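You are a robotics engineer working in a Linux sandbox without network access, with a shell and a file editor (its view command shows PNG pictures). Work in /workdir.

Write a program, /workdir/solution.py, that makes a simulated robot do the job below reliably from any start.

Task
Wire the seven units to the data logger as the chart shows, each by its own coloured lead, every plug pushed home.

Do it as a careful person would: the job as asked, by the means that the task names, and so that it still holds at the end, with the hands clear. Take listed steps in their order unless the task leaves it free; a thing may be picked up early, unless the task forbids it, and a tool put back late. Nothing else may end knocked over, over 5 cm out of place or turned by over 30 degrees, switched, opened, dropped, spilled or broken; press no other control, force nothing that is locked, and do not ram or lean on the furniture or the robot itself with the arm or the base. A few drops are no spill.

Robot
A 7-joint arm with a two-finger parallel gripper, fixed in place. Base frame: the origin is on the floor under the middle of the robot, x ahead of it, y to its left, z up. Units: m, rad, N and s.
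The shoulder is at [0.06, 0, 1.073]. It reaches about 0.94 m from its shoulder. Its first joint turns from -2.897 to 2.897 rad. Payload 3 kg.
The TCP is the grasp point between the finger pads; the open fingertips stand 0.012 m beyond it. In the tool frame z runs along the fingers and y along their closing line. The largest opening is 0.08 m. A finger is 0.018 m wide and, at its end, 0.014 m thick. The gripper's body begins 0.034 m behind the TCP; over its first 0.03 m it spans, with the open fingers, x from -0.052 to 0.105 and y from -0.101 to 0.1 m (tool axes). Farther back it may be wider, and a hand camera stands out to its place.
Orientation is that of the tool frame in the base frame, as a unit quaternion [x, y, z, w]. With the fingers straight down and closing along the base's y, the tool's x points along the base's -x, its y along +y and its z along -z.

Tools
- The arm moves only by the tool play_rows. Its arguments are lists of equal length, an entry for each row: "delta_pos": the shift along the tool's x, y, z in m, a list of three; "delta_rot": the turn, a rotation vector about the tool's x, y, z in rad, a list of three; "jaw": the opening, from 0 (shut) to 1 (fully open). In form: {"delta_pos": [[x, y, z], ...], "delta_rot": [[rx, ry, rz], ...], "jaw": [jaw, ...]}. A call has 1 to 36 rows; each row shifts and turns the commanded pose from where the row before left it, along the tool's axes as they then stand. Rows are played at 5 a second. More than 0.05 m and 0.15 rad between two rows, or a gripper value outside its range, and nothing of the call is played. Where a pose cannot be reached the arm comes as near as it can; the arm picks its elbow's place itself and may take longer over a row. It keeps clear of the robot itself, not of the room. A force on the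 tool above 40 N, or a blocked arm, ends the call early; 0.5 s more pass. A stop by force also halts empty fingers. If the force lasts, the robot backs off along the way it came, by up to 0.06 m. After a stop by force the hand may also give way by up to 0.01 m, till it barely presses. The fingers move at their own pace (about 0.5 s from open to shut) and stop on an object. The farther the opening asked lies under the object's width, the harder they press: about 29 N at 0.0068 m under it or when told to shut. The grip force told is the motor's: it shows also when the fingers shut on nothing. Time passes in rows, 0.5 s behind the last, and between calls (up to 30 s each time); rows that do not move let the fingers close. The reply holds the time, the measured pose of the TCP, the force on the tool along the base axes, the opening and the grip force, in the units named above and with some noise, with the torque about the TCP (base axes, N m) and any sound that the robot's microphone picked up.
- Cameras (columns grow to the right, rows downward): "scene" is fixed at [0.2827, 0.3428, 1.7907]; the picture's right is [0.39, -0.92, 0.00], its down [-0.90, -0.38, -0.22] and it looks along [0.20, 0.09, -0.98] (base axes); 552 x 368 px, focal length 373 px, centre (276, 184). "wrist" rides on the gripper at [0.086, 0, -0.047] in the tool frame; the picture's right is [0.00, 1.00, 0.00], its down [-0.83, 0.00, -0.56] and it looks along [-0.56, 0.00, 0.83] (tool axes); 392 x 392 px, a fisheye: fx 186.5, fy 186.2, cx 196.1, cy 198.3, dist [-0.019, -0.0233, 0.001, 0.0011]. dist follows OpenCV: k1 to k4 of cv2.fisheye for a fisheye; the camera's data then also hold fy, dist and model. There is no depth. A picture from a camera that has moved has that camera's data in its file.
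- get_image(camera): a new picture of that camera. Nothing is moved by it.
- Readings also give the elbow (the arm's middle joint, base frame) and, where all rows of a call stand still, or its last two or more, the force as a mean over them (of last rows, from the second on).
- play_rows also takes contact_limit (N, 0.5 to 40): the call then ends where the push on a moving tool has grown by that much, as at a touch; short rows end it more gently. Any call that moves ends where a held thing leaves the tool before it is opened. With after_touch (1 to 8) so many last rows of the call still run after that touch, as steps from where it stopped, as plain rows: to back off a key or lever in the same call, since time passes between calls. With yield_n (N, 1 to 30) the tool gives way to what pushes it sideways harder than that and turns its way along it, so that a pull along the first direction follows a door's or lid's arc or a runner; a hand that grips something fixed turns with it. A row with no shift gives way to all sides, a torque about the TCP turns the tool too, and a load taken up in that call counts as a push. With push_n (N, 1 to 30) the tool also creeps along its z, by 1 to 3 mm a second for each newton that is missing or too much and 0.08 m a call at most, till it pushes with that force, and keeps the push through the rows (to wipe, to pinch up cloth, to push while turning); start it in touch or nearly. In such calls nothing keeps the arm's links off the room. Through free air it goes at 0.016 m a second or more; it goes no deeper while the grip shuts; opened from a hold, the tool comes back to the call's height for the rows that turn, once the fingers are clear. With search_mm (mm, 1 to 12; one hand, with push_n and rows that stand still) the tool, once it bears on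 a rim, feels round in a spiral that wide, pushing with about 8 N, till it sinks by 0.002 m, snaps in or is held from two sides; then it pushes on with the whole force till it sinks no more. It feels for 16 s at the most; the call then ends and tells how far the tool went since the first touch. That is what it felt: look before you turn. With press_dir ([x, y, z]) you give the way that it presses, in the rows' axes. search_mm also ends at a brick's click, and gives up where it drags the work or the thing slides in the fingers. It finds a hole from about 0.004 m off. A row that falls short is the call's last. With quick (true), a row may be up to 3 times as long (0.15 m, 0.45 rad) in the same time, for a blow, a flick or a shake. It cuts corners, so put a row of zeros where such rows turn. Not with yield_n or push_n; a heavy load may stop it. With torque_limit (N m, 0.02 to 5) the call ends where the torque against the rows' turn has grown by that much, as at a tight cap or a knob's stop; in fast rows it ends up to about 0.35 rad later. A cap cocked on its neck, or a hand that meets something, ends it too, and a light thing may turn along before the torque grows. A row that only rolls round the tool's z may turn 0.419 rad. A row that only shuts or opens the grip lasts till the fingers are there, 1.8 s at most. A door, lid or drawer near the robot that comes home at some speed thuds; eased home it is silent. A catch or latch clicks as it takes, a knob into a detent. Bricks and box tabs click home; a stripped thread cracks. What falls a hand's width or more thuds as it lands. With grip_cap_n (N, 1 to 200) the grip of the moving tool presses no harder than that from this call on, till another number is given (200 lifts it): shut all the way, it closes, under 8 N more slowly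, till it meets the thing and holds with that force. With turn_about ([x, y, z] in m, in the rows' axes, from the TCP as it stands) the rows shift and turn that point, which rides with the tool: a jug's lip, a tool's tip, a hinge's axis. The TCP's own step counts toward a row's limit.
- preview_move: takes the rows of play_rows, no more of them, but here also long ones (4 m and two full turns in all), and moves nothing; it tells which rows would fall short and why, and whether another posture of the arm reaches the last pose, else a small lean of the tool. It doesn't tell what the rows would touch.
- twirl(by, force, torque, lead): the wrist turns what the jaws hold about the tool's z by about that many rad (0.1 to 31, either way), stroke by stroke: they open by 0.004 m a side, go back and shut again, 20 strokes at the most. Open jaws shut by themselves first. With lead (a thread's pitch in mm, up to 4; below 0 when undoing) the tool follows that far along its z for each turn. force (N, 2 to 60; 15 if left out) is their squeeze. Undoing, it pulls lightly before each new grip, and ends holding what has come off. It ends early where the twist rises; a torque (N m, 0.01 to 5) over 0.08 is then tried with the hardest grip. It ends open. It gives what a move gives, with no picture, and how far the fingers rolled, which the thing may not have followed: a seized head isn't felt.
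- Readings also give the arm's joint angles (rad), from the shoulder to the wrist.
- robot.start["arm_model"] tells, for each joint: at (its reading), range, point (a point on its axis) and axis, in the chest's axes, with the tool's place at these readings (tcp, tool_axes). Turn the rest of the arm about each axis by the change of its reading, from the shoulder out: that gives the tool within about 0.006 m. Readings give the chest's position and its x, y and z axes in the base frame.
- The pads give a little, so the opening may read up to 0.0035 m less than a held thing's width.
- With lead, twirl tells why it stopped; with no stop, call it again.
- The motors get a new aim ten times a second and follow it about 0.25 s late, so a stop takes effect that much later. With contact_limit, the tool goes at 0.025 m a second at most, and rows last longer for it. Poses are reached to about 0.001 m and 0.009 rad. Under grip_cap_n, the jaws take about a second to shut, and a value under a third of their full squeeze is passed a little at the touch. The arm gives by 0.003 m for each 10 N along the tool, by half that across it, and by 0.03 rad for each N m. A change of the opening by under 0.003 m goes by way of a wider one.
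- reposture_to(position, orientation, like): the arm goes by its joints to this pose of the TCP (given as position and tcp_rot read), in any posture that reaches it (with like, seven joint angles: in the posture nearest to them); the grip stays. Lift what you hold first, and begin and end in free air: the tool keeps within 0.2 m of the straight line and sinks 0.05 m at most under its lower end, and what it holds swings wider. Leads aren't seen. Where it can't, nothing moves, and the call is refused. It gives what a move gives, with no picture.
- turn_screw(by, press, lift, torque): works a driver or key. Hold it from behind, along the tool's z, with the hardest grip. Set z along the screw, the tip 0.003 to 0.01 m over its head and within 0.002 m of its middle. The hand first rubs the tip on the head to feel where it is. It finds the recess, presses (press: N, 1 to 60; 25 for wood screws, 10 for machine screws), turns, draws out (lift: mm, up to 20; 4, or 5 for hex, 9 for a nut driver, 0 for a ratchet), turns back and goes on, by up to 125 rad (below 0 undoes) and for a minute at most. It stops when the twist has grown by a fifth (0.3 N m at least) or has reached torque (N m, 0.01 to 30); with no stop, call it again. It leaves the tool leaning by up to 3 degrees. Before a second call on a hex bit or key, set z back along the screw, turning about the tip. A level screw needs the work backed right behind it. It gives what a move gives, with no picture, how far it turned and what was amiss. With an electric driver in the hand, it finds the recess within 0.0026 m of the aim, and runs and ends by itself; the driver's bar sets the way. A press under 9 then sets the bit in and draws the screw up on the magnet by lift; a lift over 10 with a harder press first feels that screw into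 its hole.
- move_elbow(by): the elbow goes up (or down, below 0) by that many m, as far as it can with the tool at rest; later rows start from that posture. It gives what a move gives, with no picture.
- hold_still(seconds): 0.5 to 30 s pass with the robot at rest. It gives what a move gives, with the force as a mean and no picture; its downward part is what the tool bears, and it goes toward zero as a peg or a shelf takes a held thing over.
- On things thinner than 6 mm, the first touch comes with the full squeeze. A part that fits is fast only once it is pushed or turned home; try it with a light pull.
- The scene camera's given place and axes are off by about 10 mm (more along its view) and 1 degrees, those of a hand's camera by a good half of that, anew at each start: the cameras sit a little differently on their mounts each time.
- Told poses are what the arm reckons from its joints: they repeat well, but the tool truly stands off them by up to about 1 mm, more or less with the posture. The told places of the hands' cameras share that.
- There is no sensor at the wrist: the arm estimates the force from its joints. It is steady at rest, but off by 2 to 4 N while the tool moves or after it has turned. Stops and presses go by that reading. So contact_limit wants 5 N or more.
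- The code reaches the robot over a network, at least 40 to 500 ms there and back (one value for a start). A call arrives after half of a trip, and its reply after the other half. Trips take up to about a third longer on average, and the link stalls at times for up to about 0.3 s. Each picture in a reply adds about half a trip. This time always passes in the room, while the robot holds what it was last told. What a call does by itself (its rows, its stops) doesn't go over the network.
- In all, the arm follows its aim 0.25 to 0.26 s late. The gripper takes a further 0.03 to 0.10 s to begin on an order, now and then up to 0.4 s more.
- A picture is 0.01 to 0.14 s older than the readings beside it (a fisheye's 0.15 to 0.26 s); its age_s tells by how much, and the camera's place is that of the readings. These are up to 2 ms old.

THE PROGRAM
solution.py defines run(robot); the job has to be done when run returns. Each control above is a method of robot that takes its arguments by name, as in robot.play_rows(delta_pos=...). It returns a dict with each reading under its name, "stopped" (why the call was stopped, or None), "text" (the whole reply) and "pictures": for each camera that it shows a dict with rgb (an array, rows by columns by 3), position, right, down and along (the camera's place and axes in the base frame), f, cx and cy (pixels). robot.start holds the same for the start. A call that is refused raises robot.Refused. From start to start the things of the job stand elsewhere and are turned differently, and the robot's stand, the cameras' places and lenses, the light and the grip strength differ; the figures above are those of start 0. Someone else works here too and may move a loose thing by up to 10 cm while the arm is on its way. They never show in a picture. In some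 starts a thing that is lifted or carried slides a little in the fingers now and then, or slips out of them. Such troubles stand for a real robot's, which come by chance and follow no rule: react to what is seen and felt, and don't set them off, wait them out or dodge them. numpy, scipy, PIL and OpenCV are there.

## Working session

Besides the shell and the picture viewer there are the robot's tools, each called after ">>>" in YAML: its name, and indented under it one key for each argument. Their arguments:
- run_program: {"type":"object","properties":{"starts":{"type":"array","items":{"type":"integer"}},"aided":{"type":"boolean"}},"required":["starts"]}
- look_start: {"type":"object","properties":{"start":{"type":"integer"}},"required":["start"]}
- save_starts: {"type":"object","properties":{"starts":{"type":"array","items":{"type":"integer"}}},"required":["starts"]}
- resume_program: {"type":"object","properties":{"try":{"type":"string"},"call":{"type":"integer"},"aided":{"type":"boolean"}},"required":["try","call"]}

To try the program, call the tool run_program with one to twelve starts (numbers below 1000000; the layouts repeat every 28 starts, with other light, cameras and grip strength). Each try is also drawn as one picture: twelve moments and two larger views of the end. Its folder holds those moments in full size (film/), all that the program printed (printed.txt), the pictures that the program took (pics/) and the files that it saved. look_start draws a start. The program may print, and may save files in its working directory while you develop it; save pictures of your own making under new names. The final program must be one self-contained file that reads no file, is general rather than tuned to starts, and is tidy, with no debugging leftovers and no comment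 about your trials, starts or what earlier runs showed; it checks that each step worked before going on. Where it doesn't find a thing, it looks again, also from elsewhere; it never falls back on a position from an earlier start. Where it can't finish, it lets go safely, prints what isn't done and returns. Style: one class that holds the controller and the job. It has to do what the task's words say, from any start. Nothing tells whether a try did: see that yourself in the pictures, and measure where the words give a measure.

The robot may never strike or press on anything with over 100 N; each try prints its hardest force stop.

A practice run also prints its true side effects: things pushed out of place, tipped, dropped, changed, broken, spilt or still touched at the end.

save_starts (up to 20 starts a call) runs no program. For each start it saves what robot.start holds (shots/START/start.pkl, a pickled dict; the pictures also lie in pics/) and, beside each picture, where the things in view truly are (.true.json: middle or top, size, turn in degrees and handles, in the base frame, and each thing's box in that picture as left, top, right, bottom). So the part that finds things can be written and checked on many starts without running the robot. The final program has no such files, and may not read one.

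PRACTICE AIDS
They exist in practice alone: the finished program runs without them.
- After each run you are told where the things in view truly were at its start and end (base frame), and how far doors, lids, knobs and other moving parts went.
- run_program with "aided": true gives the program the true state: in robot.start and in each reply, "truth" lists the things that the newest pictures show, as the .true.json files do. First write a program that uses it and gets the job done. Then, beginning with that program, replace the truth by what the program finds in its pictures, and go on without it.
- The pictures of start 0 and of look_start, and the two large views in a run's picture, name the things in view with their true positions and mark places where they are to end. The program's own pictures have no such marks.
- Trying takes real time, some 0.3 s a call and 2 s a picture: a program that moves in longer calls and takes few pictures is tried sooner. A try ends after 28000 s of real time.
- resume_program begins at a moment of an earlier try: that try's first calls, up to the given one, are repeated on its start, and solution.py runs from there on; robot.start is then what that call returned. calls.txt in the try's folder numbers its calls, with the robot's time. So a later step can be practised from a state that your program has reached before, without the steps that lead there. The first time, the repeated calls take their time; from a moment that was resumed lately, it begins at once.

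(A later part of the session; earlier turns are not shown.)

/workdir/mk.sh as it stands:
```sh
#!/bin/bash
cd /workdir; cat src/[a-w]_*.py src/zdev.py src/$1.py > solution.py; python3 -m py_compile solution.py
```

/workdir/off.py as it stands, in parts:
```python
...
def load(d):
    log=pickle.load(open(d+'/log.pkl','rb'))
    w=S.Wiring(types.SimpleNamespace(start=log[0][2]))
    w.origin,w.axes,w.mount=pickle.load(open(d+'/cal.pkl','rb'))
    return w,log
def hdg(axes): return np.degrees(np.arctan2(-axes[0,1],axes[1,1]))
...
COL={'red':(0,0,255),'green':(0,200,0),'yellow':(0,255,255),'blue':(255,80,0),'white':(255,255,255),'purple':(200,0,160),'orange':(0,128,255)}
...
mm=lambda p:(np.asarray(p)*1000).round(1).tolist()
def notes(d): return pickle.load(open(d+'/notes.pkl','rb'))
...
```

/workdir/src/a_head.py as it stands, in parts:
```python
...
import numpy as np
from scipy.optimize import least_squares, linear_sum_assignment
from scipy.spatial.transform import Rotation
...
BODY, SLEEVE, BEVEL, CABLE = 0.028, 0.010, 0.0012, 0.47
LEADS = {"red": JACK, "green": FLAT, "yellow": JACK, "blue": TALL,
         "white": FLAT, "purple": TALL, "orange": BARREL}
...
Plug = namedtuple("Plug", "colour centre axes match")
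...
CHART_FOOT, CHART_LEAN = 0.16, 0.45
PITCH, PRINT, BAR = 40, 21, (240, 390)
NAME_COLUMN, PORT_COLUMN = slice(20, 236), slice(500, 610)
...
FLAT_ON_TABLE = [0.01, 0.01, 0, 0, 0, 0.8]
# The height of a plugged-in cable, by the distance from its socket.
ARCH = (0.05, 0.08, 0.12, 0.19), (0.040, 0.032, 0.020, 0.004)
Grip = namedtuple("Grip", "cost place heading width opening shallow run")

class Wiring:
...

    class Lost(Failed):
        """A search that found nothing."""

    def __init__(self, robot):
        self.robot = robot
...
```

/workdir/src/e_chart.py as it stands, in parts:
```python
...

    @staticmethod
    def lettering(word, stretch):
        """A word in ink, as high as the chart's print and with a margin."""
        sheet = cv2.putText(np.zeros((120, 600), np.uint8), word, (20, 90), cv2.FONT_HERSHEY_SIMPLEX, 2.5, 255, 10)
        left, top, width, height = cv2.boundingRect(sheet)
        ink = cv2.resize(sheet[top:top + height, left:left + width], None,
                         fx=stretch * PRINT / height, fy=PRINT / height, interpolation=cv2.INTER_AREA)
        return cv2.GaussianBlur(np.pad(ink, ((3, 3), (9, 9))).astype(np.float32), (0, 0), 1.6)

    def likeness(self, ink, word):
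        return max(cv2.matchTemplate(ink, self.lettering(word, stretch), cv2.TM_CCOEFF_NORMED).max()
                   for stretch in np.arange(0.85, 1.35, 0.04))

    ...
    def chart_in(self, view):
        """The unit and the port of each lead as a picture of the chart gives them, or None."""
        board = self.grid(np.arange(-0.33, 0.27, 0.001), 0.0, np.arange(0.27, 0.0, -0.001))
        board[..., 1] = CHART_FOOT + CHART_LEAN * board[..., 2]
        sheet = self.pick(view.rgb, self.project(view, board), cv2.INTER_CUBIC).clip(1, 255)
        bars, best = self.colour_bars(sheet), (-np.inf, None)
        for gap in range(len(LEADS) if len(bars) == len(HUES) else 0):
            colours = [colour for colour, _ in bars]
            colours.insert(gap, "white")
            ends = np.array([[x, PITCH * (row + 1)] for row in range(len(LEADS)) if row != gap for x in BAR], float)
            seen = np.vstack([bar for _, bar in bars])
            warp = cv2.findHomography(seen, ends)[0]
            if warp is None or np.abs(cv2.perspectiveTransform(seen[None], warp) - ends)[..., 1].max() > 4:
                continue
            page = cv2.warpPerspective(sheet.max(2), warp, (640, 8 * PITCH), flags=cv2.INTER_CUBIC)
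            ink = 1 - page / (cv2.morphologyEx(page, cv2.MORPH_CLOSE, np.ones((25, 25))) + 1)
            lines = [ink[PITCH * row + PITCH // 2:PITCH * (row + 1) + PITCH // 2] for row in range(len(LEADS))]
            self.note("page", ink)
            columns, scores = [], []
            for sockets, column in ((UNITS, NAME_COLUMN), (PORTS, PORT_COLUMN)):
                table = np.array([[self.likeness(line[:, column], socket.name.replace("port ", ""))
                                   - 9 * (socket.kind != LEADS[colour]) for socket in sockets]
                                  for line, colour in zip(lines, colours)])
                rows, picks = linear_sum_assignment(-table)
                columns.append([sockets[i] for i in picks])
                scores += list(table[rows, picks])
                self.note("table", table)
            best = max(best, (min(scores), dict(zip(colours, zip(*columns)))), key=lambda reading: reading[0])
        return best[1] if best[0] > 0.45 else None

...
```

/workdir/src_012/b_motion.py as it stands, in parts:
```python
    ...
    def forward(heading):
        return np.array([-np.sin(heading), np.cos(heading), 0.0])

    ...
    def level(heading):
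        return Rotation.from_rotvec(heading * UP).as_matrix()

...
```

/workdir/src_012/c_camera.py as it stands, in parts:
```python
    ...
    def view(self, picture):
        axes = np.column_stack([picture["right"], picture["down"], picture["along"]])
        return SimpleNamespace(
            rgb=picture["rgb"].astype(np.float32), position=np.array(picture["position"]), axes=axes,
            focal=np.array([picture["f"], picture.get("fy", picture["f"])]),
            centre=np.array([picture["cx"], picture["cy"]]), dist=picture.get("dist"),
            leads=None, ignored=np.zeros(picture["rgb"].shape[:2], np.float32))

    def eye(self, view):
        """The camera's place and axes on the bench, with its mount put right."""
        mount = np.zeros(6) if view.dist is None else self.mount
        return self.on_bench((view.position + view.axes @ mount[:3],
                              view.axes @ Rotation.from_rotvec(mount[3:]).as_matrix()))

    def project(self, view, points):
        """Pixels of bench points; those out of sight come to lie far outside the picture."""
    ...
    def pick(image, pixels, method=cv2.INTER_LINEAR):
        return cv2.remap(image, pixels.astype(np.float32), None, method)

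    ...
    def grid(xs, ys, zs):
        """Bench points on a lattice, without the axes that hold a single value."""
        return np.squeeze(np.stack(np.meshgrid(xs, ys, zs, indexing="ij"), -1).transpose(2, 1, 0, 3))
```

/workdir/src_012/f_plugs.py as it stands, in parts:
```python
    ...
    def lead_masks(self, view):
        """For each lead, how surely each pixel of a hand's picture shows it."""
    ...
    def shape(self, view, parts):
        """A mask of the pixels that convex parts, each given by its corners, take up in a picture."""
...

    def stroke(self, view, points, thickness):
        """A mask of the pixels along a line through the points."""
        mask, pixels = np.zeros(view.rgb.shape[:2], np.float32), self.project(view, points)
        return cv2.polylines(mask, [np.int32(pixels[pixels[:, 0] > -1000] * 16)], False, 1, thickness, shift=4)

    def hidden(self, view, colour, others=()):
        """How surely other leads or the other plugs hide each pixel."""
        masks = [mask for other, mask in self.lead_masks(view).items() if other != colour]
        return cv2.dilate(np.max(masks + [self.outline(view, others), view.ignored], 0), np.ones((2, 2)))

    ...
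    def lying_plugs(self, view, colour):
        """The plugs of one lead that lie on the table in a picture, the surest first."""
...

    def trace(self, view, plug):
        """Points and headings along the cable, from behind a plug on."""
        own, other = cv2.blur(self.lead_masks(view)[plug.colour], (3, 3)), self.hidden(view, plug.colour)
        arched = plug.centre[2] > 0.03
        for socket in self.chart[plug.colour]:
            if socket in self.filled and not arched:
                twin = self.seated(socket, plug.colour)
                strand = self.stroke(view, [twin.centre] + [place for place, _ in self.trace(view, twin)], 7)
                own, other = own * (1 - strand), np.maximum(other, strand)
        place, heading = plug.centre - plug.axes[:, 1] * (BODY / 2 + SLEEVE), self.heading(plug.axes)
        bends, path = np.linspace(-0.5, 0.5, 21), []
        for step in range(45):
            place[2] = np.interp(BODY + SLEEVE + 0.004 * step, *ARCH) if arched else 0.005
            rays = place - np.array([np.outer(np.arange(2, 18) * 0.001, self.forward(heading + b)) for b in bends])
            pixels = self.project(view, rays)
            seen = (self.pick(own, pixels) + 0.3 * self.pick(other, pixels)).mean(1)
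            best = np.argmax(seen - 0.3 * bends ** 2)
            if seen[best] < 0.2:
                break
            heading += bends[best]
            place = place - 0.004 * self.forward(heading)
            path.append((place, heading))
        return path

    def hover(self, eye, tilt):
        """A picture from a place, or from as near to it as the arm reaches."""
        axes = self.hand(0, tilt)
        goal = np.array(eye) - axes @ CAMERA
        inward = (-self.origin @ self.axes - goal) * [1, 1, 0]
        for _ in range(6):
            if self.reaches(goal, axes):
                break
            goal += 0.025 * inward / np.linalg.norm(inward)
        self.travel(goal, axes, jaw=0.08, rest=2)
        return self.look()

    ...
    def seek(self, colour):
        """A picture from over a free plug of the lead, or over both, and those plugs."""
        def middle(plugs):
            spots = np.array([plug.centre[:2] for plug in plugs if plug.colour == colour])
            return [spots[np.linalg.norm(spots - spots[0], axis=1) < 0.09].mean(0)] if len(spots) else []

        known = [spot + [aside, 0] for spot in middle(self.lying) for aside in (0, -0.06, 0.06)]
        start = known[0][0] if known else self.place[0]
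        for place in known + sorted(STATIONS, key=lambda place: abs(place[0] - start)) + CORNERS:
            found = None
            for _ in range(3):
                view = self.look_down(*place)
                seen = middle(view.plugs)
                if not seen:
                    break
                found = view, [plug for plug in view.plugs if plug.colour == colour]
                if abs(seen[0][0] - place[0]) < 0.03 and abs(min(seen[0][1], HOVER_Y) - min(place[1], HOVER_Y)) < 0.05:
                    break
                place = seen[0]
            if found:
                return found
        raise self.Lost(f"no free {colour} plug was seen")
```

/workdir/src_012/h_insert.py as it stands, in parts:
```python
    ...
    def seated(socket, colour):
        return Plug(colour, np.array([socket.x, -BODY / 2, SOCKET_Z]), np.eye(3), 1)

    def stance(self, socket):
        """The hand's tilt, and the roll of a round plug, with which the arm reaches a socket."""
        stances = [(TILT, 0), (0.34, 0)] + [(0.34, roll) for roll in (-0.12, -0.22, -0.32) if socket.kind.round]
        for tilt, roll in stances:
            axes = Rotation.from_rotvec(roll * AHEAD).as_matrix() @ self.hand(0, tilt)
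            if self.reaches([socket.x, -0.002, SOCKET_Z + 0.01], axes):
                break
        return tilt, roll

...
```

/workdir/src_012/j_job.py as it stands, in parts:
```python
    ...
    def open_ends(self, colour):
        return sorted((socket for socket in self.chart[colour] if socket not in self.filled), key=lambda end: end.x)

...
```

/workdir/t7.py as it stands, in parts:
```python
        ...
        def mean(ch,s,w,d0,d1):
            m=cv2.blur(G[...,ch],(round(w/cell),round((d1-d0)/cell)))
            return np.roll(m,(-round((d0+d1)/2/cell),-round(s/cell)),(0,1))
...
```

>>> resume_program:
  try: "012_start7"
  call: 512
  aided: true

```text
start 7: the program ran to its end; ended at 536 s after 45 calls; force stops 0; side effects: none; picture: runs/013_start7/film.png
truly, at the start (base frame, m): red lead middle [0.328, 0.344, 0.743]; red plug middle [0.42, 0.446, 0.746], turned -52.0 degrees; red plug middle [0.45, 0.408, 0.746], turned -52.0 degrees; green lead middle [0.324, 0.465, 0.743]; green plug middle [0.351, 0.598, 0.746], turned -22.0 degrees; green plug middle [0.396, 0.58, 0.746], turned -22.0 degrees; yellow lead middle [0.53, 0.252, 0.743]; yellow plug middle [0.641, 0.334, 0.746], turned -64.0 degrees; yellow plug middle [0.662, 0.291, 0.746], turned -64.0 degrees; blue lead middle [0.46, 0.303, 0.743]; blue plug middle [0.556, 0.401, 0.747], turned -54.0 degrees; blue plug middle [0.584, 0.362, 0.747], turned -54.0 degrees; white lead middle [0.529, 0.077, 0.742]; white plug middle [0.654, 0.129, 0.746], turned -57.0 degrees; white plug middle [0.627, 0.169, 0.746], turned -57.0 degrees; purple lead middle [0.589, 0.178, 0.743]
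truly, at the end (base frame, m): red lead middle [0.328, 0.344, 0.743]; red plug middle [0.42, 0.446, 0.746], turned -52.0 degrees; red plug middle [0.45, 0.408, 0.746], turned -52.0 degrees; green lead middle [0.324, 0.465, 0.743]; green plug middle [0.351, 0.598, 0.746], turned -22.0 degrees; green plug middle [0.396, 0.58, 0.746], turned -22.0 degrees; yellow lead middle [0.507, 0.343, 0.76]; yellow plug middle [0.497, 0.518, 0.78], turned -45.0 degrees; yellow plug middle [0.683, 0.333, 0.78], turned -45.0 degrees; blue lead middle [0.514, 0.319, 0.757]; blue plug middle [0.55, 0.465, 0.78], turned -45.0 degrees; blue plug middle [0.656, 0.359, 0.78], turned -45.0 degrees; white lead middle [0.685, 0.144, 0.758]; white plug middle [0.814, 0.198, 0.78], turned -45.0 degrees; white plug middle [0.735, 0.277, 0.78], turned -45.0 degrees; purple lead middle [0.667, 0.252, 0.771]
frame [0.6905 0.3402 0.7396] mount [2.5, -5.6, -4.5, 5.2, -1.1, -6.4]
```

>>> resume_program:
  try: "012_start1"
  call: 442
  aided: true

```text
start 1: the program ran to its end; ended at 671 s after 45 calls; force stops 0; side effects: none; picture: runs/014_start1/film.png
truly, at the start (base frame, m): red lead middle [0.353, 0.421, 0.745]; red plug middle [0.388, 0.557, 0.746], turned -22.0 degrees; red plug middle [0.432, 0.533, 0.746], turned -24.0 degrees; green lead middle [0.226, 0.599, 0.743]; green plug middle [0.331, 0.683, 0.746], turned -61.0 degrees; green plug middle [0.354, 0.641, 0.746], turned -62.0 degrees; yellow lead middle [0.425, 0.394, 0.744]; yellow plug middle [0.549, 0.453, 0.746], turned -75.0 degrees; yellow plug middle [0.563, 0.406, 0.746], turned -71.0 degrees; blue lead middle [0.427, 0.38, 0.744]; blue plug middle [0.471, 0.509, 0.747], turned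 -33.0 degrees; blue plug middle [0.513, 0.486, 0.747], turned -29.0 degrees; white lead middle [0.63, 0.186, 0.743]; white plug middle [0.741, 0.262, 0.746], turned -45.0 degrees; white plug middle [0.707, 0.296, 0.746], turned -45.0 degrees; purple lead middle [0.536, 0.338, 0.743]
truly, at the end (base frame, m): red lead middle [0.363, 0.573, 0.752]; red plug middle [0.356, 0.73, 0.78], turned -45.0 degrees; green lead middle [0.39, 0.527, 0.761]; green plug middle [0.407, 0.676, 0.78], turned -45.0 degrees; green plug middle [0.565, 0.518, 0.78], turned -45.0 degrees; yellow lead middle [0.472, 0.449, 0.761]; yellow plug middle [0.462, 0.624, 0.78], turned -45.0 degrees; yellow plug middle [0.647, 0.439, 0.78], turned -45.0 degrees; blue lead middle [0.48, 0.424, 0.757]; blue plug middle [0.514, 0.571, 0.78], turned -45.0 degrees; blue plug middle [0.62, 0.465, 0.78], turned -45.0 degrees; white lead middle [0.643, 0.257, 0.758]; white plug middle [0.778, 0.305, 0.78], turned -45.0 degrees; white plug middle [0.699, 0.383, 0.78], turned -45.0 degrees; purple lead middle [0.667, 0.245, 0.76]; purple plug middle [0.833, 0.253, 0.78], turned -45.0 degrees
frame [0.6551 0.4474 0.7406] mount [5.7, 3.3, -14.7, -19.6, -7.3, 7.3]
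```

>>> resume_program:
  try: "012_start4"
  call: 290
  aided: true

```text
start 4: the program ran to its end; ended at 443 s after 45 calls; force stops 0; side effects: none; picture: runs/015_start4/film.png
truly, at the start (base frame, m): red lead middle [0.265, 0.418, 0.743]; red plug middle [0.374, 0.501, 0.746], turned -63.0 degrees; red plug middle [0.396, 0.458, 0.746], turned -63.0 degrees; green lead middle [0.171, 0.538, 0.743]; green plug middle [0.286, 0.608, 0.746], turned -69.0 degrees; green plug middle [0.303, 0.563, 0.746], turned -69.0 degrees; yellow lead middle [0.426, 0.25, 0.743]; yellow plug middle [0.508, 0.36, 0.746], turned -47.0 degrees; yellow plug middle [0.541, 0.325, 0.746], turned -47.0 degrees; blue lead middle [0.328, 0.309, 0.743]; blue plug middle [0.418, 0.413, 0.747], turned -51.0 degrees; blue plug middle [0.448, 0.375, 0.747], turned -51.0 degrees; white lead middle [0.66, 0.038, 0.743]; white plug middle [0.707, 0.165, 0.746], turned -9.0 degrees; white plug middle [0.66, 0.173, 0.746], turned -13.0 degrees; purple lead middle [0.478, 0.186, 0.743]
truly, at the end (base frame, m): red lead middle [0.265, 0.418, 0.743]; red plug middle [0.374, 0.501, 0.746], turned -63.0 degrees; red plug middle [0.396, 0.458, 0.746], turned -63.0 degrees; green lead middle [0.366, 0.405, 0.76]; green plug middle [0.372, 0.569, 0.78], turned -45.0 degrees; green plug middle [0.53, 0.411, 0.78], turned -45.0 degrees; yellow lead middle [0.437, 0.343, 0.761]; yellow plug middle [0.426, 0.518, 0.78], turned -45.0 degrees; yellow plug middle [0.612, 0.333, 0.78], turned -45.0 degrees; blue lead middle [0.444, 0.318, 0.757]; blue plug middle [0.479, 0.465, 0.78], turned -45.0 degrees; blue plug middle [0.585, 0.359, 0.78], turned -45.0 degrees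; white lead middle [0.624, 0.136, 0.761]; white plug middle [0.743, 0.198, 0.78], turned -45.0 degrees; white plug middle [0.664, 0.277, 0.78], turned -44.0 degrees; purple lead middle [0.63, 0.143, 0.759]
frame [0.6209 0.3415 0.7409] mount [-0.7, 4.7, -5.6, -1.8, -3.2, -2.6]
```

```bash
cd /workdir && ls runs | tail -4 && cat > t21.py <<'EOF'
from off import *
ims=[]
for s in ('013_start7','014_start1','015_start4'):
    w,log=load(f'runs/{s}')
    g=[w.view(r['pictures']['wrist']) for n,k,r in log if n=='get_image'][-6:]
    for i,v in enumerate(g):
        N=[]; w.note=lambda *a:N.append(a)
        t=time.time(); c=w.chart_in(v)
        out=''
        for a in N:
            if a[0]=='page':
                if i in (0,1,3): ims.append(cv2.resize(a[1]*400,None,fx=0.7,fy=0.7))
            else:
                T=a[1]; r,k=S.linear_sum_assignment(-T); T2=T.copy(); T2[r,k]=-9
                out+=f' min {T[r,k].min():.2f} margin {(T[r,k]-T2.max(1))[:6].round(2)}'
        print(s,i,c==w.chart,round(time.time()-t,1),out)
while len(ims)%3: ims.append(ims[0]*0)
cv2.imwrite('v/a.png',np.vstack([np.hstack(ims[i:i+3]) for i in range(0,len(ims),3)]).clip(0,255).astype(np.uint8))
EOF
python3 t21.py
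```

```text
012_start7
013_start7
014_start1
015_start4
013_start7 0 True 0.8  min 0.84 margin [0.28 0.21 0.28 0.31 0.28 0.27] min 0.81 margin [0.06 0.1  0.11 0.12 0.31 0.09]
013_start7 1 False 0.7  min 0.37 margin [0.25 0.23 0.27 0.28 0.27 0.25] min 0.81 margin [0.08 0.17 0.07 0.11 0.23 0.09]
013_start7 2 True 0.9  min 0.88 margin [0.29 0.25 0.31 0.36 0.3  0.31] min 0.81 margin [0.02 0.1  0.1  0.11 0.29 0.08]
013_start7 3 True 0.8  min 0.82 margin [0.24 0.18 0.27 0.29 0.29 0.25] min 0.83 margin [0.05 0.07 0.07 0.1  0.33 0.09]
013_start7 4 True 0.6  min 0.79 margin [0.18 0.18 0.21 0.26 0.27 0.19] min 0.83 margin [0.04 0.11 0.1  0.11 0.28 0.09]
013_start7 5 True 0.8  min 0.87 margin [0.29 0.25 0.31 0.32 0.29 0.32] min 0.80 margin [0.01 0.07 0.08 0.1  0.3  0.07]
014_start1 0 True 0.8  min 0.92 margin [0.39 0.34 0.34 0.38 0.28 0.38] min 0.78 margin [0.1  0.2  0.07 0.11 0.23 0.1 ]
014_start1 1 True 0.7  min 0.91 margin [0.4  0.32 0.35 0.4  0.3  0.38] min 0.80 margin [0.12 0.22 0.08 0.12 0.21 0.08]
014_start1 2 True 1.0  min 0.91 margin [0.38 0.36 0.38 0.41 0.29 0.4 ] min 0.79 margin [0.11 0.19 0.07 0.11 0.23 0.09]
014_start1 3 True 0.9  min 0.88 margin [0.34 0.31 0.36 0.39 0.28 0.35] min 0.80 margin [0.14 0.22 0.06 0.12 0.26 0.09]
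014_start1 4 True 0.9  min 0.90 margin [0.36 0.3  0.34 0.36 0.3  0.37] min 0.79 margin [0.03 0.19 0.08 0.11 0.21 0.09]
014_start1 5 True 0.8  min 0.89 margin [0.35 0.34 0.38 0.38 0.28 0.39] min 0.79 margin [0.1  0.16 0.08 0.11 0.25 0.1 ]
015_start4 0 True 0.9  min 0.88 margin [0.3  0.26 0.31 0.33 0.29 0.32] min 0.78 margin [0.07 0.13 0.08 0.11 0.25 0.08]
015_start4 1 True 0.8  min 0.88 margin [0.3  0.26 0.3  0.32 0.29 0.31] min 0.81 margin [0.11 0.2  0.08 0.1  0.19 0.09]
015_start4 2 True 0.7  min 0.90 margin [0.34 0.29 0.36 0.37 0.29 0.35] min 0.79 margin [0.08 0.13 0.07 0.11 0.26 0.1 ]
015_start4 3 True 0.7  min 0.85 margin [0.27 0.22 0.28 0.31 0.27 0.32] min 0.82 margin [0.07 0.12 0.07 0.12 0.3  0.1 ]
015_start4 4 True 0.7  min 0.83 margin [0.22 0.2  0.27 0.28 0.28 0.29] min 0.79 margin [0.04 0.15 0.07 0.12 0.27 0.1 ]
015_start4 5 True 0.7  min 0.89 margin [0.32 0.26 0.34 0.35 0.3  0.33] min 0.81 margin [0.06 0.1  0.11 0.09 0.29 0.09]
```

```bash
cd /workdir && cat > t23.py <<'EOF'
from off import *
import itertools
pages=[]
for s in ('013_start7','014_start1','015_start4','012_start2','012_start3','012_start4','012_start17','012_start5','012_start6','011_start0','011_start8'):
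    w,log=load(f'runs/{s}')
    for v in [w.view(r['pictures']['wrist']) for n,k,r in log if n=='get_image'][-6 if s>'013' else -1:]:
        N=[]; w.note=lambda *a:N.append(a); w.chart_in(v); pages+=[a[1] for a in N if a[0]=='page']
def let(word,st,font,th,bl,H,pad):
    sheet=cv2.putText(np.zeros((120,600),np.uint8),word,(20,90),font,2.5,255,th)
    l,t,W,h=cv2.boundingRect(sheet); ink=cv2.resize(sheet[t:t+h,l:l+W],None,fx=st*H/h,fy=H/h,interpolation=cv2.INTER_AREA)
    return cv2.GaussianBlur(np.pad(ink,((3,3),(pad,pad))).astype(np.float32),(0,0),bl)
res=[]
for font,th,bl,H,pad,st in itertools.product((0,2),(7,10,13),(1.0,1.6),(21,23,25),(3,9),(0.8,0.9,1.0,1.1)):
    T={d:let(d,st,font,th,bl,H,pad) for d in '123456'}
    M=[]
    for ink in pages:
        sc=lambda row,d: cv2.matchTemplate(ink[40*row+20:40*row+60,500:610],T[d],cv2.TM_CCOEFF_NORMED).max()
        M.append([sc(a,x)+sc(b,y)-sc(a,y)-sc(b,x) for a,b,x,y in ((0,2,'2','4'),(1,4,'1','6'),(3,5,'3','5'))])
    M=np.array(M); res.append((M.min(),(font,th,bl,H,pad,st),M.min(0).round(2),M.mean(0).round(2),M.std(0).round(2)))
for r in sorted(res,key=lambda r:-r[0])[:12]: print(r)
print([r for r in res if r[1]==(0,10,1.6,23,9,0.9)])
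EOF
python3 t23.py
```

```text
(np.float32(0.397497), (0, 7, 1.6, 25, 3, 1.0), array([0.42, 0.49, 0.4 ], dtype=float32), array([0.77, 0.57, 0.45], dtype=float32), array([0.1 , 0.04, 0.03], dtype=float32))
(np.float32(0.3749605), (0, 7, 1.6, 25, 3, 0.9), array([0.37, 0.41, 0.42], dtype=float32), array([0.7 , 0.51, 0.47], dtype=float32), array([0.11, 0.05, 0.03], dtype=float32))
(np.float32(0.36716968), (0, 7, 1.0, 25, 3, 1.0), array([0.38, 0.48, 0.37], dtype=float32), array([0.75, 0.59, 0.41], dtype=float32), array([0.1 , 0.04, 0.03], dtype=float32))
(np.float32(0.36671615), (0, 7, 1.6, 25, 3, 1.1), array([0.43, 0.51, 0.37], dtype=float32), array([0.77, 0.59, 0.41], dtype=float32), array([0.09, 0.04, 0.03], dtype=float32))
(np.float32(0.35440004), (0, 10, 1.6, 25, 3, 1.1), array([0.35, 0.45, 0.35], dtype=float32), array([0.69, 0.55, 0.4 ], dtype=float32), array([0.09, 0.04, 0.02], dtype=float32))
(np.float32(0.33792818), (0, 7, 1.0, 25, 3, 1.1), array([0.39, 0.49, 0.34], dtype=float32), array([0.75, 0.6 , 0.38], dtype=float32), array([0.1 , 0.04, 0.03], dtype=float32))
(np.float32(0.33518443), (0, 7, 1.0, 25, 3, 0.9), array([0.34, 0.44, 0.39], dtype=float32), array([0.68, 0.54, 0.43], dtype=float32), array([0.11, 0.05, 0.03], dtype=float32))
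(np.float32(0.33330363), (0, 10, 1.0, 25, 3, 1.1), array([0.33, 0.46, 0.34], dtype=float32), array([0.7 , 0.58, 0.38], dtype=float32), array([0.1 , 0.04, 0.02], dtype=float32))
(np.float32(0.32854182), (0, 10, 1.6, 25, 3, 1.0), array([0.33, 0.43, 0.38], dtype=float32), array([0.67, 0.52, 0.42], dtype=float32), array([0.1 , 0.04, 0.03], dtype=float32))
(np.float32(0.30847347), (0, 10, 1.0, 25, 3, 1.0), array([0.31, 0.45, 0.36], dtype=float32), array([0.67, 0.56, 0.4 ], dtype=float32), array([0.1 , 0.04, 0.02], dtype=float32))
(np.float32(0.2862432), (2, 7, 1.6, 25, 3, 1.1), array([0.29, 0.48, 0.29], dtype=float32), array([0.61, 0.53, 0.33], dtype=float32), array([0.09, 0.03, 0.02], dtype=float32))
(np.float32(0.28128368), (0, 7, 1.6, 25, 3, 0.8), array([0.3 , 0.28, 0.38], dtype=float32), array([0.57, 0.38, 0.44], dtype=float32), array([0.13, 0.05, 0.03], dtype=float32))
[(np.float32(0.057366967), (0, 10, 1.6, 23, 9, 0.9), array([0.06, 0.32, 0.21], dtype=float32), array([0.2 , 0.4 , 0.24], dtype=float32), array([0.06, 0.04, 0.01], dtype=float32))]
```

```bash
cd /workdir && python3 - <<'EOF'
p='/workdir/src/e_chart.py'; s=open(p).read()
a=s.index('    @staticmethod\n    def lettering'); b=s.index('    @staticmethod\n    def colour_bars')
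s=s[:a]+'''    @staticmethod
    def likeness(ink, word):
        """How well a word or a digit is found in a strip of the chart."""
        sheet = cv2.putText(np.zeros((120, 600), np.uint8), word, (20, 90), cv2.FONT_HERSHEY_SIMPLEX, 2.5, 255, 7)
        left, top, width, height = cv2.boundingRect(sheet)
        size, stretches = (DIGIT_SIZE, [1.0]) if word.isdigit() else (LETTER_SIZE, np.arange(0.85, 1.35, 0.04))
        prints = [cv2.resize(sheet[top:top + height, left:left + width], (round(stretch * size * width / height), size),
                             interpolation=cv2.INTER_AREA).astype(np.float32) for stretch in stretches]
        return max(cv2.matchTemplate(ink, cv2.GaussianBlur(np.pad(own, 3), (0, 0), 1.6), cv2.TM_CCOEFF_NORMED).max()
                   for own in prints)

'''+s[b:]
s=s.replace('np.arange(0.27, 0.0, -0.001)','np.arange(0.27, -0.04, -0.001)')
open(p,'w').write(s)
p='/workdir/src/a_head.py'; s=open(p).read()
s=s.replace('PITCH, PRINT, BAR = 40, 21, (240, 390)','PITCH, LETTER_SIZE, DIGIT_SIZE, BAR = 40, 21, 25, (240, 390)')
open(p,'w').write(s)
EOF
./mk.sh x4; python3 t21.py
```

```text
013_start7 0 True 0.8  min 0.80 margin [0.24 0.25 0.31 0.36 0.36 0.27] min 0.77 margin [0.45 0.39 0.38 0.17 0.21 0.23]
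013_start7 1 True 0.6  min 0.45 margin [0.21 0.28 0.3  0.33 0.33 0.23] min 0.79 margin [0.4  0.41 0.4  0.19 0.16 0.26]
013_start7 2 True 0.6  min 0.84 margin [0.25 0.3  0.35 0.41 0.38 0.32] min 0.75 margin [0.36 0.38 0.39 0.17 0.19 0.23]
013_start7 3 True 0.5  min 0.75 margin [0.19 0.21 0.31 0.34 0.35 0.24] min 0.78 margin [0.31 0.41 0.4  0.21 0.22 0.2 ]
013_start7 4 True 0.6  min 0.71 margin [0.14 0.2  0.23 0.3  0.33 0.17] min 0.76 margin [0.36 0.42 0.41 0.25 0.18 0.25]
013_start7 5 True 0.6  min 0.83 margin [0.24 0.31 0.35 0.4  0.38 0.31] min 0.70 margin [0.28 0.33 0.36 0.2  0.19 0.19]
014_start1 0 True 0.5  min 0.89 margin [0.37 0.39 0.42 0.42 0.35 0.39] min 0.77 margin [0.51 0.39 0.35 0.18 0.14 0.26]
014_start1 1 True 0.5  min 0.89 margin [0.4  0.37 0.44 0.42 0.37 0.37] min 0.74 margin [0.49 0.35 0.35 0.16 0.15 0.26]
014_start1 2 True 0.6  min 0.90 margin [0.41 0.41 0.44 0.41 0.36 0.36] min 0.75 margin [0.52 0.37 0.33 0.16 0.17 0.24]
014_start1 3 True 0.6  min 0.86 margin [0.34 0.37 0.41 0.45 0.35 0.37] min 0.77 margin [0.4  0.38 0.35 0.17 0.2  0.26]
014_start1 4 True 0.5  min 0.89 margin [0.37 0.35 0.41 0.4  0.37 0.36] min 0.72 margin [0.39 0.36 0.36 0.15 0.19 0.26]
014_start1 5 True 0.5  min 0.88 margin [0.35 0.41 0.44 0.42 0.36 0.36] min 0.75 margin [0.46 0.39 0.4  0.2  0.19 0.26]
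015_start4 0 True 0.6  min 0.84 margin [0.25 0.32 0.37 0.37 0.36 0.32] min 0.77 margin [0.46 0.38 0.44 0.19 0.18 0.25]
015_start4 1 True 0.6  min 0.83 margin [0.26 0.32 0.33 0.34 0.37 0.31] min 0.77 margin [0.5  0.39 0.37 0.2  0.14 0.28]
015_start4 2 True 0.7  min 0.88 margin [0.32 0.34 0.42 0.39 0.38 0.36] min 0.74 margin [0.46 0.39 0.4  0.2  0.17 0.26]
015_start4 3 True 0.7  min 0.78 margin [0.25 0.25 0.3  0.36 0.35 0.31] min 0.83 margin [0.39 0.44 0.4  0.21 0.19 0.26]
015_start4 4 True 0.7  min 0.76 margin [0.18 0.24 0.29 0.32 0.36 0.27] min 0.80 margin [0.35 0.46 0.39 0.21 0.16 0.26]
015_start4 5 True 0.7  min 0.85 margin [0.29 0.32 0.39 0.41 0.38 0.35] min 0.74 margin [0.46 0.36 0.41 0.21 0.19 0.26]
```

```bash
cd /workdir && cat > t24.py <<'EOF'
from off import *
H=np.arange(-0.0015,0.058,0.004)
def relief(w,views):
    x=w.eye(views[0])[0][0]
    xs,ys=x+np.arange(-0.22,0.22,0.001),np.arange(-0.34,0.0,0.001)
    space=w.grid(xs,ys,H); sh=space.shape[:3]
    pix=[w.project(v,space).reshape(-1,sh[2],2).astype(np.float32) for v in views]
    out={}
    for c in S.LEADS:
        agree=np.ones(sh,np.float32)
        for v,p in zip(views,pix):
            m=np.maximum(w.lead_masks(v)[c],0.5*w.hidden(v,c)).astype(np.float32)
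            agree*=np.where(p[...,0]<0,0.5,w.pick(m,p)).reshape(sh)
        sm=np.array([cv2.GaussianBlur(l,(0,0),3) for l in agree])
        k=sm[1:-1].argmax(0)[None]+1
        a,b,d=(np.take_along_axis(sm,k+i,0)[0] for i in (-1,0,1))
        h=H[k[0]]+0.004*np.clip((d-a)/(2*(2*b-a-d)+1e-6),-0.5,0.5)
        out[c]=(np.take_along_axis(agree,k,0)[0],h)
    return space[0],out
if __name__=='__main__':
    ims=[]
    for s,i in (('013_start7',2),('014_start1',0),('015_start4',2)):
        w,log=load(f'runs/{s}')
        g=[w.view(r['pictures']['wrist']) for n,k,r in log if n=='get_image'][3*i:3*i+3]
        t=time.time(); G,R=relief(w,g); print(time.time()-t)
        im=w.pick(g[0].rgb,w.project(g[0],G))[...,::-1]
        col=sum((R[c][0]>0.3)[...,None]*np.array(COL[c],np.float32) for c in R)
        top=np.max([(R[c][0]>0.3)*R[c][1] for c in R],0)
        hm=cv2.applyColorMap(np.uint8(np.clip(top/0.045,0,1)*255),cv2.COLORMAP_TURBO)*(col.sum(2)>0)[...,None]
        ims.append(cv2.resize(np.hstack([im,col,hm]).clip(0,255).astype(np.uint8)[::-1],None,fx=1.3,fy=1.3))
    cv2.imwrite('v/a.png',np.vstack(ims))
EOF
python3 t24.py
```

```text
2.0169389247894287
1.9820547103881836
2.0975067615509033
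```

View /workdir/v/a.png

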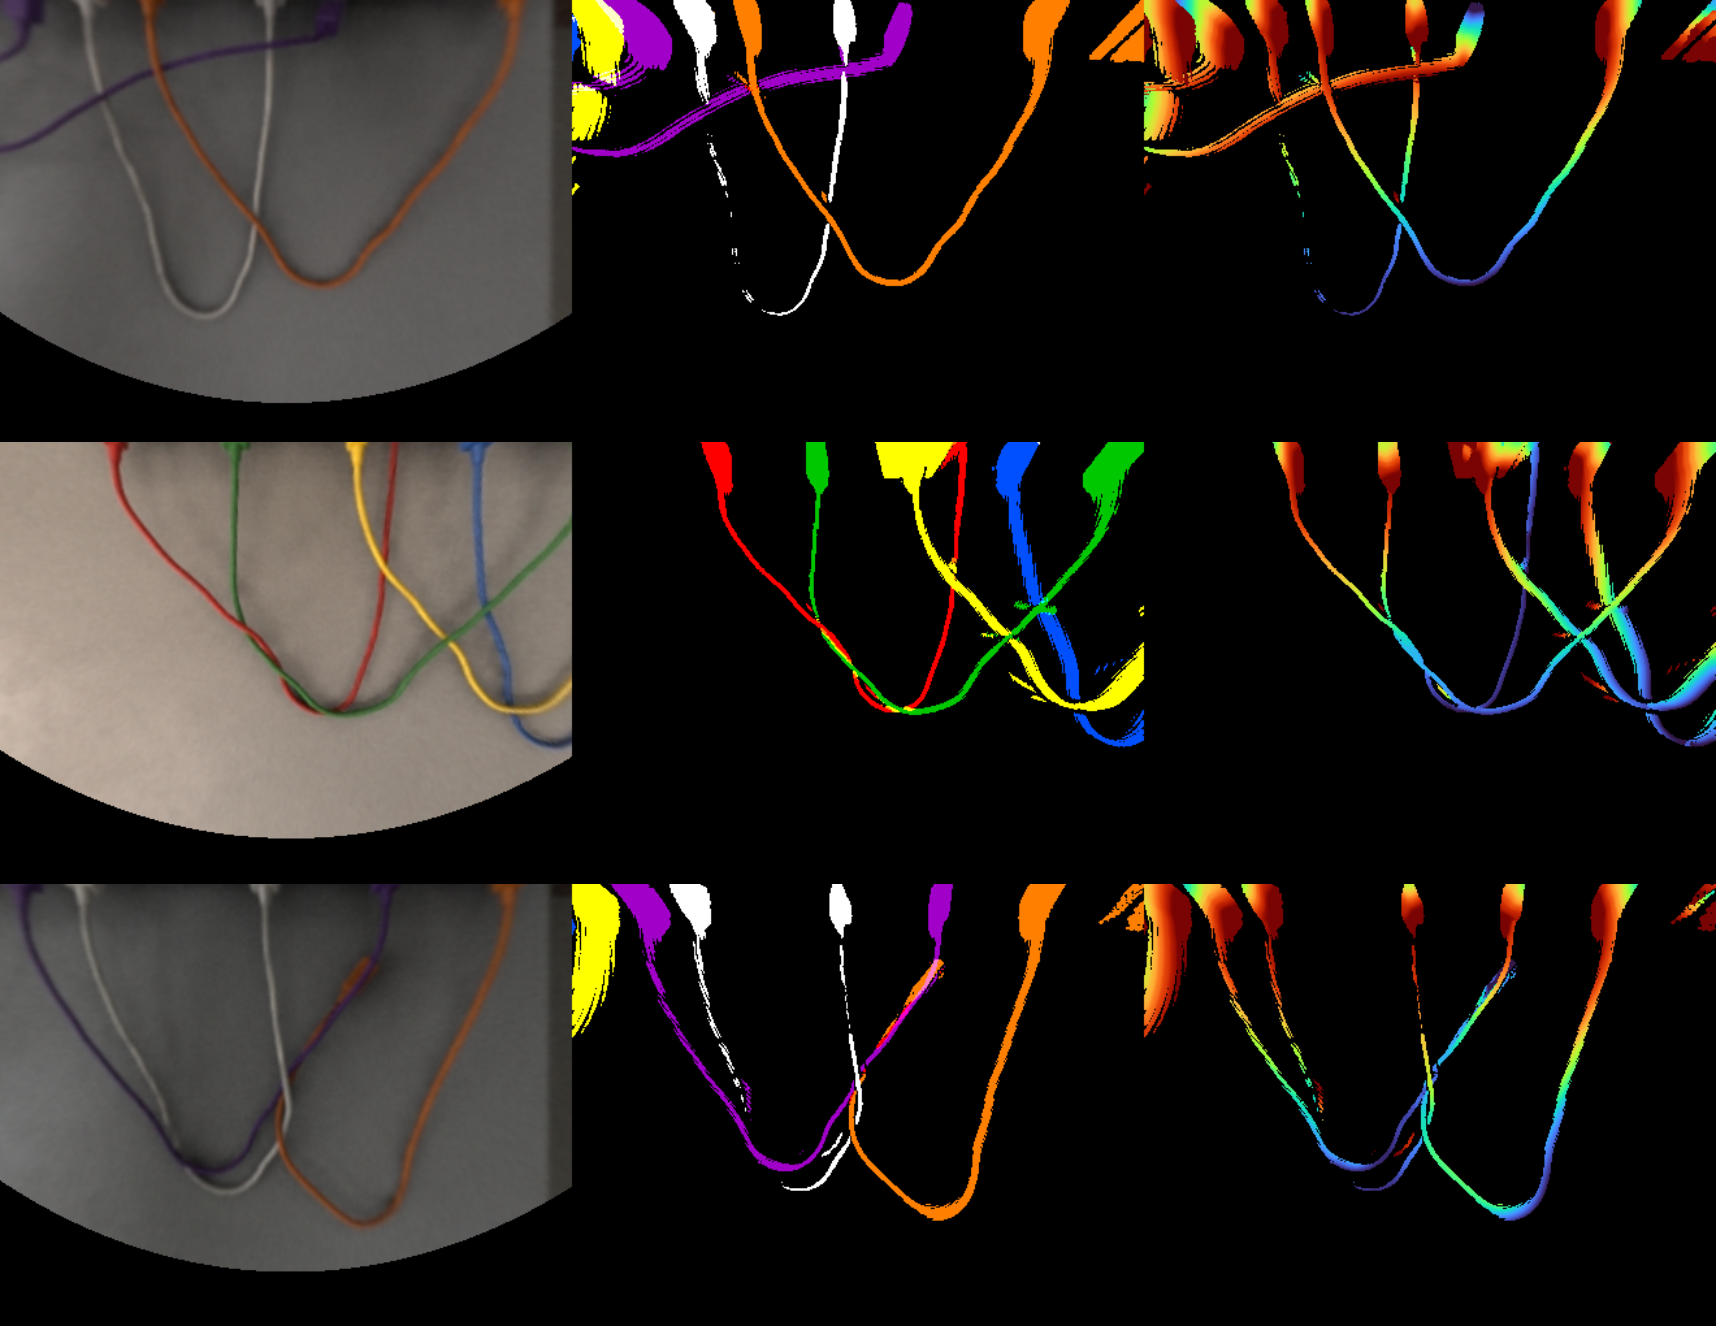

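```bash
cd /workdir && python3 - <<'EOF'
p='/workdir/src/f_plugs.py'; s=open(p).read()
a=s.index('    def stroke(self'); b=s.index('    def hidden(self')
s=s[:a]+s[b:]
a=s.index('    def trace(self'); b=s.index('    def hover(self')
s=s[:a]+s[b:]
s=s.replace('''        raise self.Lost(f"no free {colour} plug was seen")''','''        return None, []''')
open(p,'w').write(s)
p='/workdir/src/a_head.py'; s=open(p).read()
s=s.replace('''# The height of a plugged-in cable, by the distance from its socket.
ARCH = (0.05, 0.08, 0.12, 0.19), (0.040, 0.032, 0.020, 0.004)
''','''LIFTED = [0.004, 0.004, 0.004, 0.1, 0, 0.1]
# Maps of the table have a cell for each square millimetre.
MAP_CORNER, MAP_SHAPE = np.array([-0.7, -0.42]), (480, 1200)
HEIGHTS = np.arange(-0.0055, 0.065, 0.004)
''')
s=s.replace('from scipy.optimize','from scipy.ndimage import map_coordinates\nfrom scipy.optimize')
s=s.replace('''    class Lost(Failed):
        """A search that found nothing."""

''','')
open(p,'w').write(s)
EOF
cat > src/fa_map.py <<'EOF'

    # ---------------------------------------------------------------- mapping the cables

    @staticmethod
    def cells(points):
        return (np.asarray(points)[..., :2] - MAP_CORNER) / 0.001

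    def clouds(self, view, others):
        """Points of each lead: what one picture shows of it, at the height where other pictures show it too."""
        eye = self.eye(view)[0]
        ground = self.grid(eye[0] + np.arange(-0.3, 0.3, 0.001), np.arange(-0.38, 0.03, 0.001), 0.0)
        pixels = self.project(view, ground)
        for colour, mask in self.lead_masks(view).items():
            shown = self.pick(mask, pixels) > 0.4
            rising = (eye - ground[shown]) / eye[2]
            rays = ground[shown] + HEIGHTS[:, None, None] * rising
            volume = np.zeros((len(HEIGHTS), *shown.shape), np.float32)
            for other in others:
                likely = np.maximum(self.lead_masks(other)[colour], 0.25 * self.hidden(other, colour))
                volume[:, shown] += map_coordinates(likely, self.project(other, rays).T[::-1], order=1).T
            weight, *layers = (cv2.GaussianBlur(layer, (0, 0), 3)[shown] for layer in (np.float32(shown), *volume))
            agreement = np.array(layers) / weight
            best = agreement[1:-1].argmax(0) + 1
            under, peak, over = (agreement[best + step, np.arange(len(best))] for step in (-1, 0, 1))
            height = HEIGHTS[best] + 0.002 * (over - under) / np.maximum(2 * peak - under - over, 1e-6)
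            sure = (peak > 0.7) & (peak >= np.maximum(under, over))
            yield colour, (ground[shown] + height[:, None] * rising)[sure]

    def survey(self, *views):
        """Maps of where each lead lies and how high, from pictures from above and two more beside each."""
        counts, sums = ({colour: np.zeros(MAP_SHAPE, np.float32) for colour in LEADS} for _ in range(2))
        middles, plugs = np.array([self.eye(view)[0][0] for view in views]), []
        for index, view in enumerate(views):
            def nearest(x):
                return np.abs(np.subtract.outer(x, middles)).argmin(-1) == index

            trio = [view] + [self.hover(self.eye(view)[0] + [aside, -0.05, 0], -0.1) for aside in (0.05, -0.05)]
            for one in trio:
                for colour, points in self.clouds(one, [other for other in trio if other is not one]):
                    cells = np.round(self.cells(points)[:, ::-1]).astype(int)
                    kept = nearest(points[:, 0]) & ((cells >= 0) & (cells < MAP_SHAPE)).all(1)
                    np.add.at(counts[colour], tuple(cells[kept].T), 1)
                    np.add.at(sums[colour], tuple(cells[kept].T), points[kept, 2])
            plugs += [(plug, trio) for plug in view.plugs if nearest(plug.centre[0])]
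        counts, sums = ({colour: cv2.blur(layer, (3, 3)) for colour, layer in maps.items()} for maps in (counts, sums))
        return SimpleNamespace(cover={colour: np.minimum(count / 2.4, 1) for colour, count in counts.items()},
                               height={colour: sums[colour] / (counts[colour] + 1e-6) for colour in LEADS},
                               plugs=[plug for plug, _ in plugs], views=plugs[0][1] if plugs else [])

    def stroke(self, points, thickness):
        """A map of the cells along a line through the points."""
        return cv2.polylines(np.zeros(MAP_SHAPE, np.float32), [np.int32(self.cells(points))], False, 1, thickness)

    def follow(self, scene, colour, place, heading, steps, taken=0):
        """Points and headings along a cable, backwards from a place on it, passing by the cells that are taken."""
        own = scene.cover[colour] * (1 - taken)
        other = np.max([cover for lead, cover in scene.cover.items() if lead != colour], 0) + taken
        likely, bends, path, blind = np.maximum(own, 0.3 * np.minimum(other, 1)), np.linspace(-0.5, 0.5, 21), [], 0
        likely, heights = cv2.blur(np.float32(likely), (3, 3)), np.float32(own * scene.height[colour])
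        while len(path) < steps and blind < 8:
            rays = place - np.array([np.outer(np.arange(2, 18) * 0.001, self.forward(heading + b)) for b in bends])
            best = np.argmax(self.pick(likely, self.cells(rays)).mean(1) - 0.3 * bends ** 2)
            shown, height = (self.pick(np.float32(layer), self.cells(rays))[best, :5].mean() for layer in (own, heights))
            heading += bends[best]
            place = place - 0.004 * self.forward(heading)
            place[2] = height / shown if shown > 0.2 else place[2]
            blind = 0 if shown > 0.2 else blind + 1
            path.append((place, heading))
        return path[:len(path) - blind]

    def trace(self, scene, plug, steps=45, taken=0):
        start = plug.centre - plug.axes[:, 1] * (BODY / 2 + SLEEVE)
        return self.follow(scene, plug.colour, start, self.heading(plug.axes), steps, taken)

    def own_cable(self, scene, plug):
        """The cable behind a free plug, told from the strand that leaves the lead's plugged-in end."""
        taken = 0
        for twin in self.seated_ends(plug.colour):
            taken = self.stroke([twin.centre] + [place for place, _ in self.trace(scene, twin)] + [twin.centre] * 0, 7)
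        return self.trace(scene, plug, taken=taken)

    def loose_ends(self, scene, colour):
        """The free plugs of a lead, each with its cable, found by following the cable to its ends."""
        paths = [self.trace(scene, twin, 130) for twin in self.seated_ends(colour)]
        cable = cv2.morphologyEx(np.uint8(scene.cover[colour] > 0.6), cv2.MORPH_OPEN, np.ones((3, 3)))
        _, labels, stats, _ = cv2.connectedComponentsWithStats(cable)
        if not paths and len(stats) > 1:
            row, column = np.argwhere(labels == 1 + stats[1:, cv2.CC_STAT_AREA].argmax())[10]
            bight = np.r_[MAP_CORNER + 0.001 * np.array([column, row]), scene.height[colour][row, column]]
            paths = [self.follow(scene, colour, bight, heading, 130) for heading in (np.pi / 2, -np.pi / 2)]
        unseen = np.clip(CABLE + BODY + SLEEVE - 0.004 * sum(map(len, paths)), 0, 0.06)
        for path in paths:
            path = [(place, (heading + 2 * np.pi) % (2 * np.pi) - np.pi) for place, heading in path[::-1]]
            if len(path) > 15:
                end, heading = path[0][0], path[2][1]
                hidden = unseen * (end[1] > -0.01)
                yield (Plug(colour, end + (hidden - BODY / 2) * self.forward(heading), self.level(heading), 0),
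                       path[max(round((BODY + SLEEVE - hidden) / 0.004), 0):][:45])
EOF
python3 - <<'EOF'
p='/workdir/src/h_insert.py'; s=open(p).read()
s=s.replace('''    def stance(self''','''    def seated_ends(self, colour):
        return [self.seated(socket, colour) for socket in self.chart[colour] if socket in self.filled]

    def stance(self''')
open(p,'w').write(s)
EOF
./mk.sh x4; cat > t24.py <<'EOF'
from off import *
SO={k.name:k for k in S.UNITS+S.PORTS}
def scene_of(w,trios):
    q=[v for t in trios for v in t[1:]]
    w.hover=lambda *a:q.pop(0)
    for t in trios: t[0].plugs=[p for k in S.LEADS if w.open_ends(k) for p in w.lying_plugs(t[0],k)[:len(w.open_ends(k))]]
    return w.survey(*[t[0] for t in trios])
def pics(sc):
    col=sum((sc.cover[c]>0.5)[...,None]*np.array(COL[c],np.float32) for c in S.LEADS)
    top=np.max([(sc.cover[c]>0.5)*sc.height[c] for c in S.LEADS],0)
    hm=cv2.applyColorMap(np.uint8(np.clip(top/0.045,0,1)*255),cv2.COLORMAP_TURBO)*(col.sum(2)>0)[...,None]
    return col.clip(0,255).astype(np.uint8),hm.astype(np.uint8)
if __name__=='__main__':
    ims=[]
    for s,src,n in (('013_start7','012_start7',512),('014_start1','012_start1',400),('015_start4','012_start4',290)):
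        w,log=load(f'runs/{s}'); N=notes('runs/'+src); fl=[x for x in N if x[1]>=n]; w.filled={SO[k]:x for k,x in (fl[0] if fl else N[-1])[4]}
        g=[w.view(r['pictures']['wrist']) for n,k,r in log if n=='get_image'][:9]
        t=time.time(); sc=scene_of(w,[g[0:3],g[3:6],g[6:9]]); print(time.time()-t)
        col,hm=pics(sc); col=col//2
        for c in S.LEADS:
            if w.open_ends(c):
                t=time.time()
                for p,path in w.loose_ends(sc,c):
                    print(c,mm(p.centre),round(hdg(p.axes)),len(path),[round(q[2]*1000) for q,_ in path],time.time()-t)
                    cv2.circle(col,tuple(w.cells(p.centre).astype(int).tolist()),7,(255,255,255),1)
                    for q,_ in path: cv2.circle(col,tuple(w.cells(q).astype(int).tolist()),1,(255,255,255),-1)
        ims.append(np.hstack([col[90:460,200:1120],hm[90:460,200:1120]])[::-1])
    cv2.imwrite('v/a.png',np.vstack(ims))
EOF
python3 t24.py
```

```text
Traceback (most recent call last):
  File "/workdir/t24.py", line 18, in <module>
    t=time.time(); sc=scene_of(w,[g[0:3],g[3:6],g[6:9]]); print(time.time()-t)
                      ~~~~~~~~^^^^^^^^^^^^^^^^^^^^^^^^^^
  File "/workdir/t24.py", line 7, in scene_of
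    return w.survey(*[t[0] for t in trios])
           ^^^^^^^^
AttributeError: 'Wiring' object has no attribute 'survey'
```

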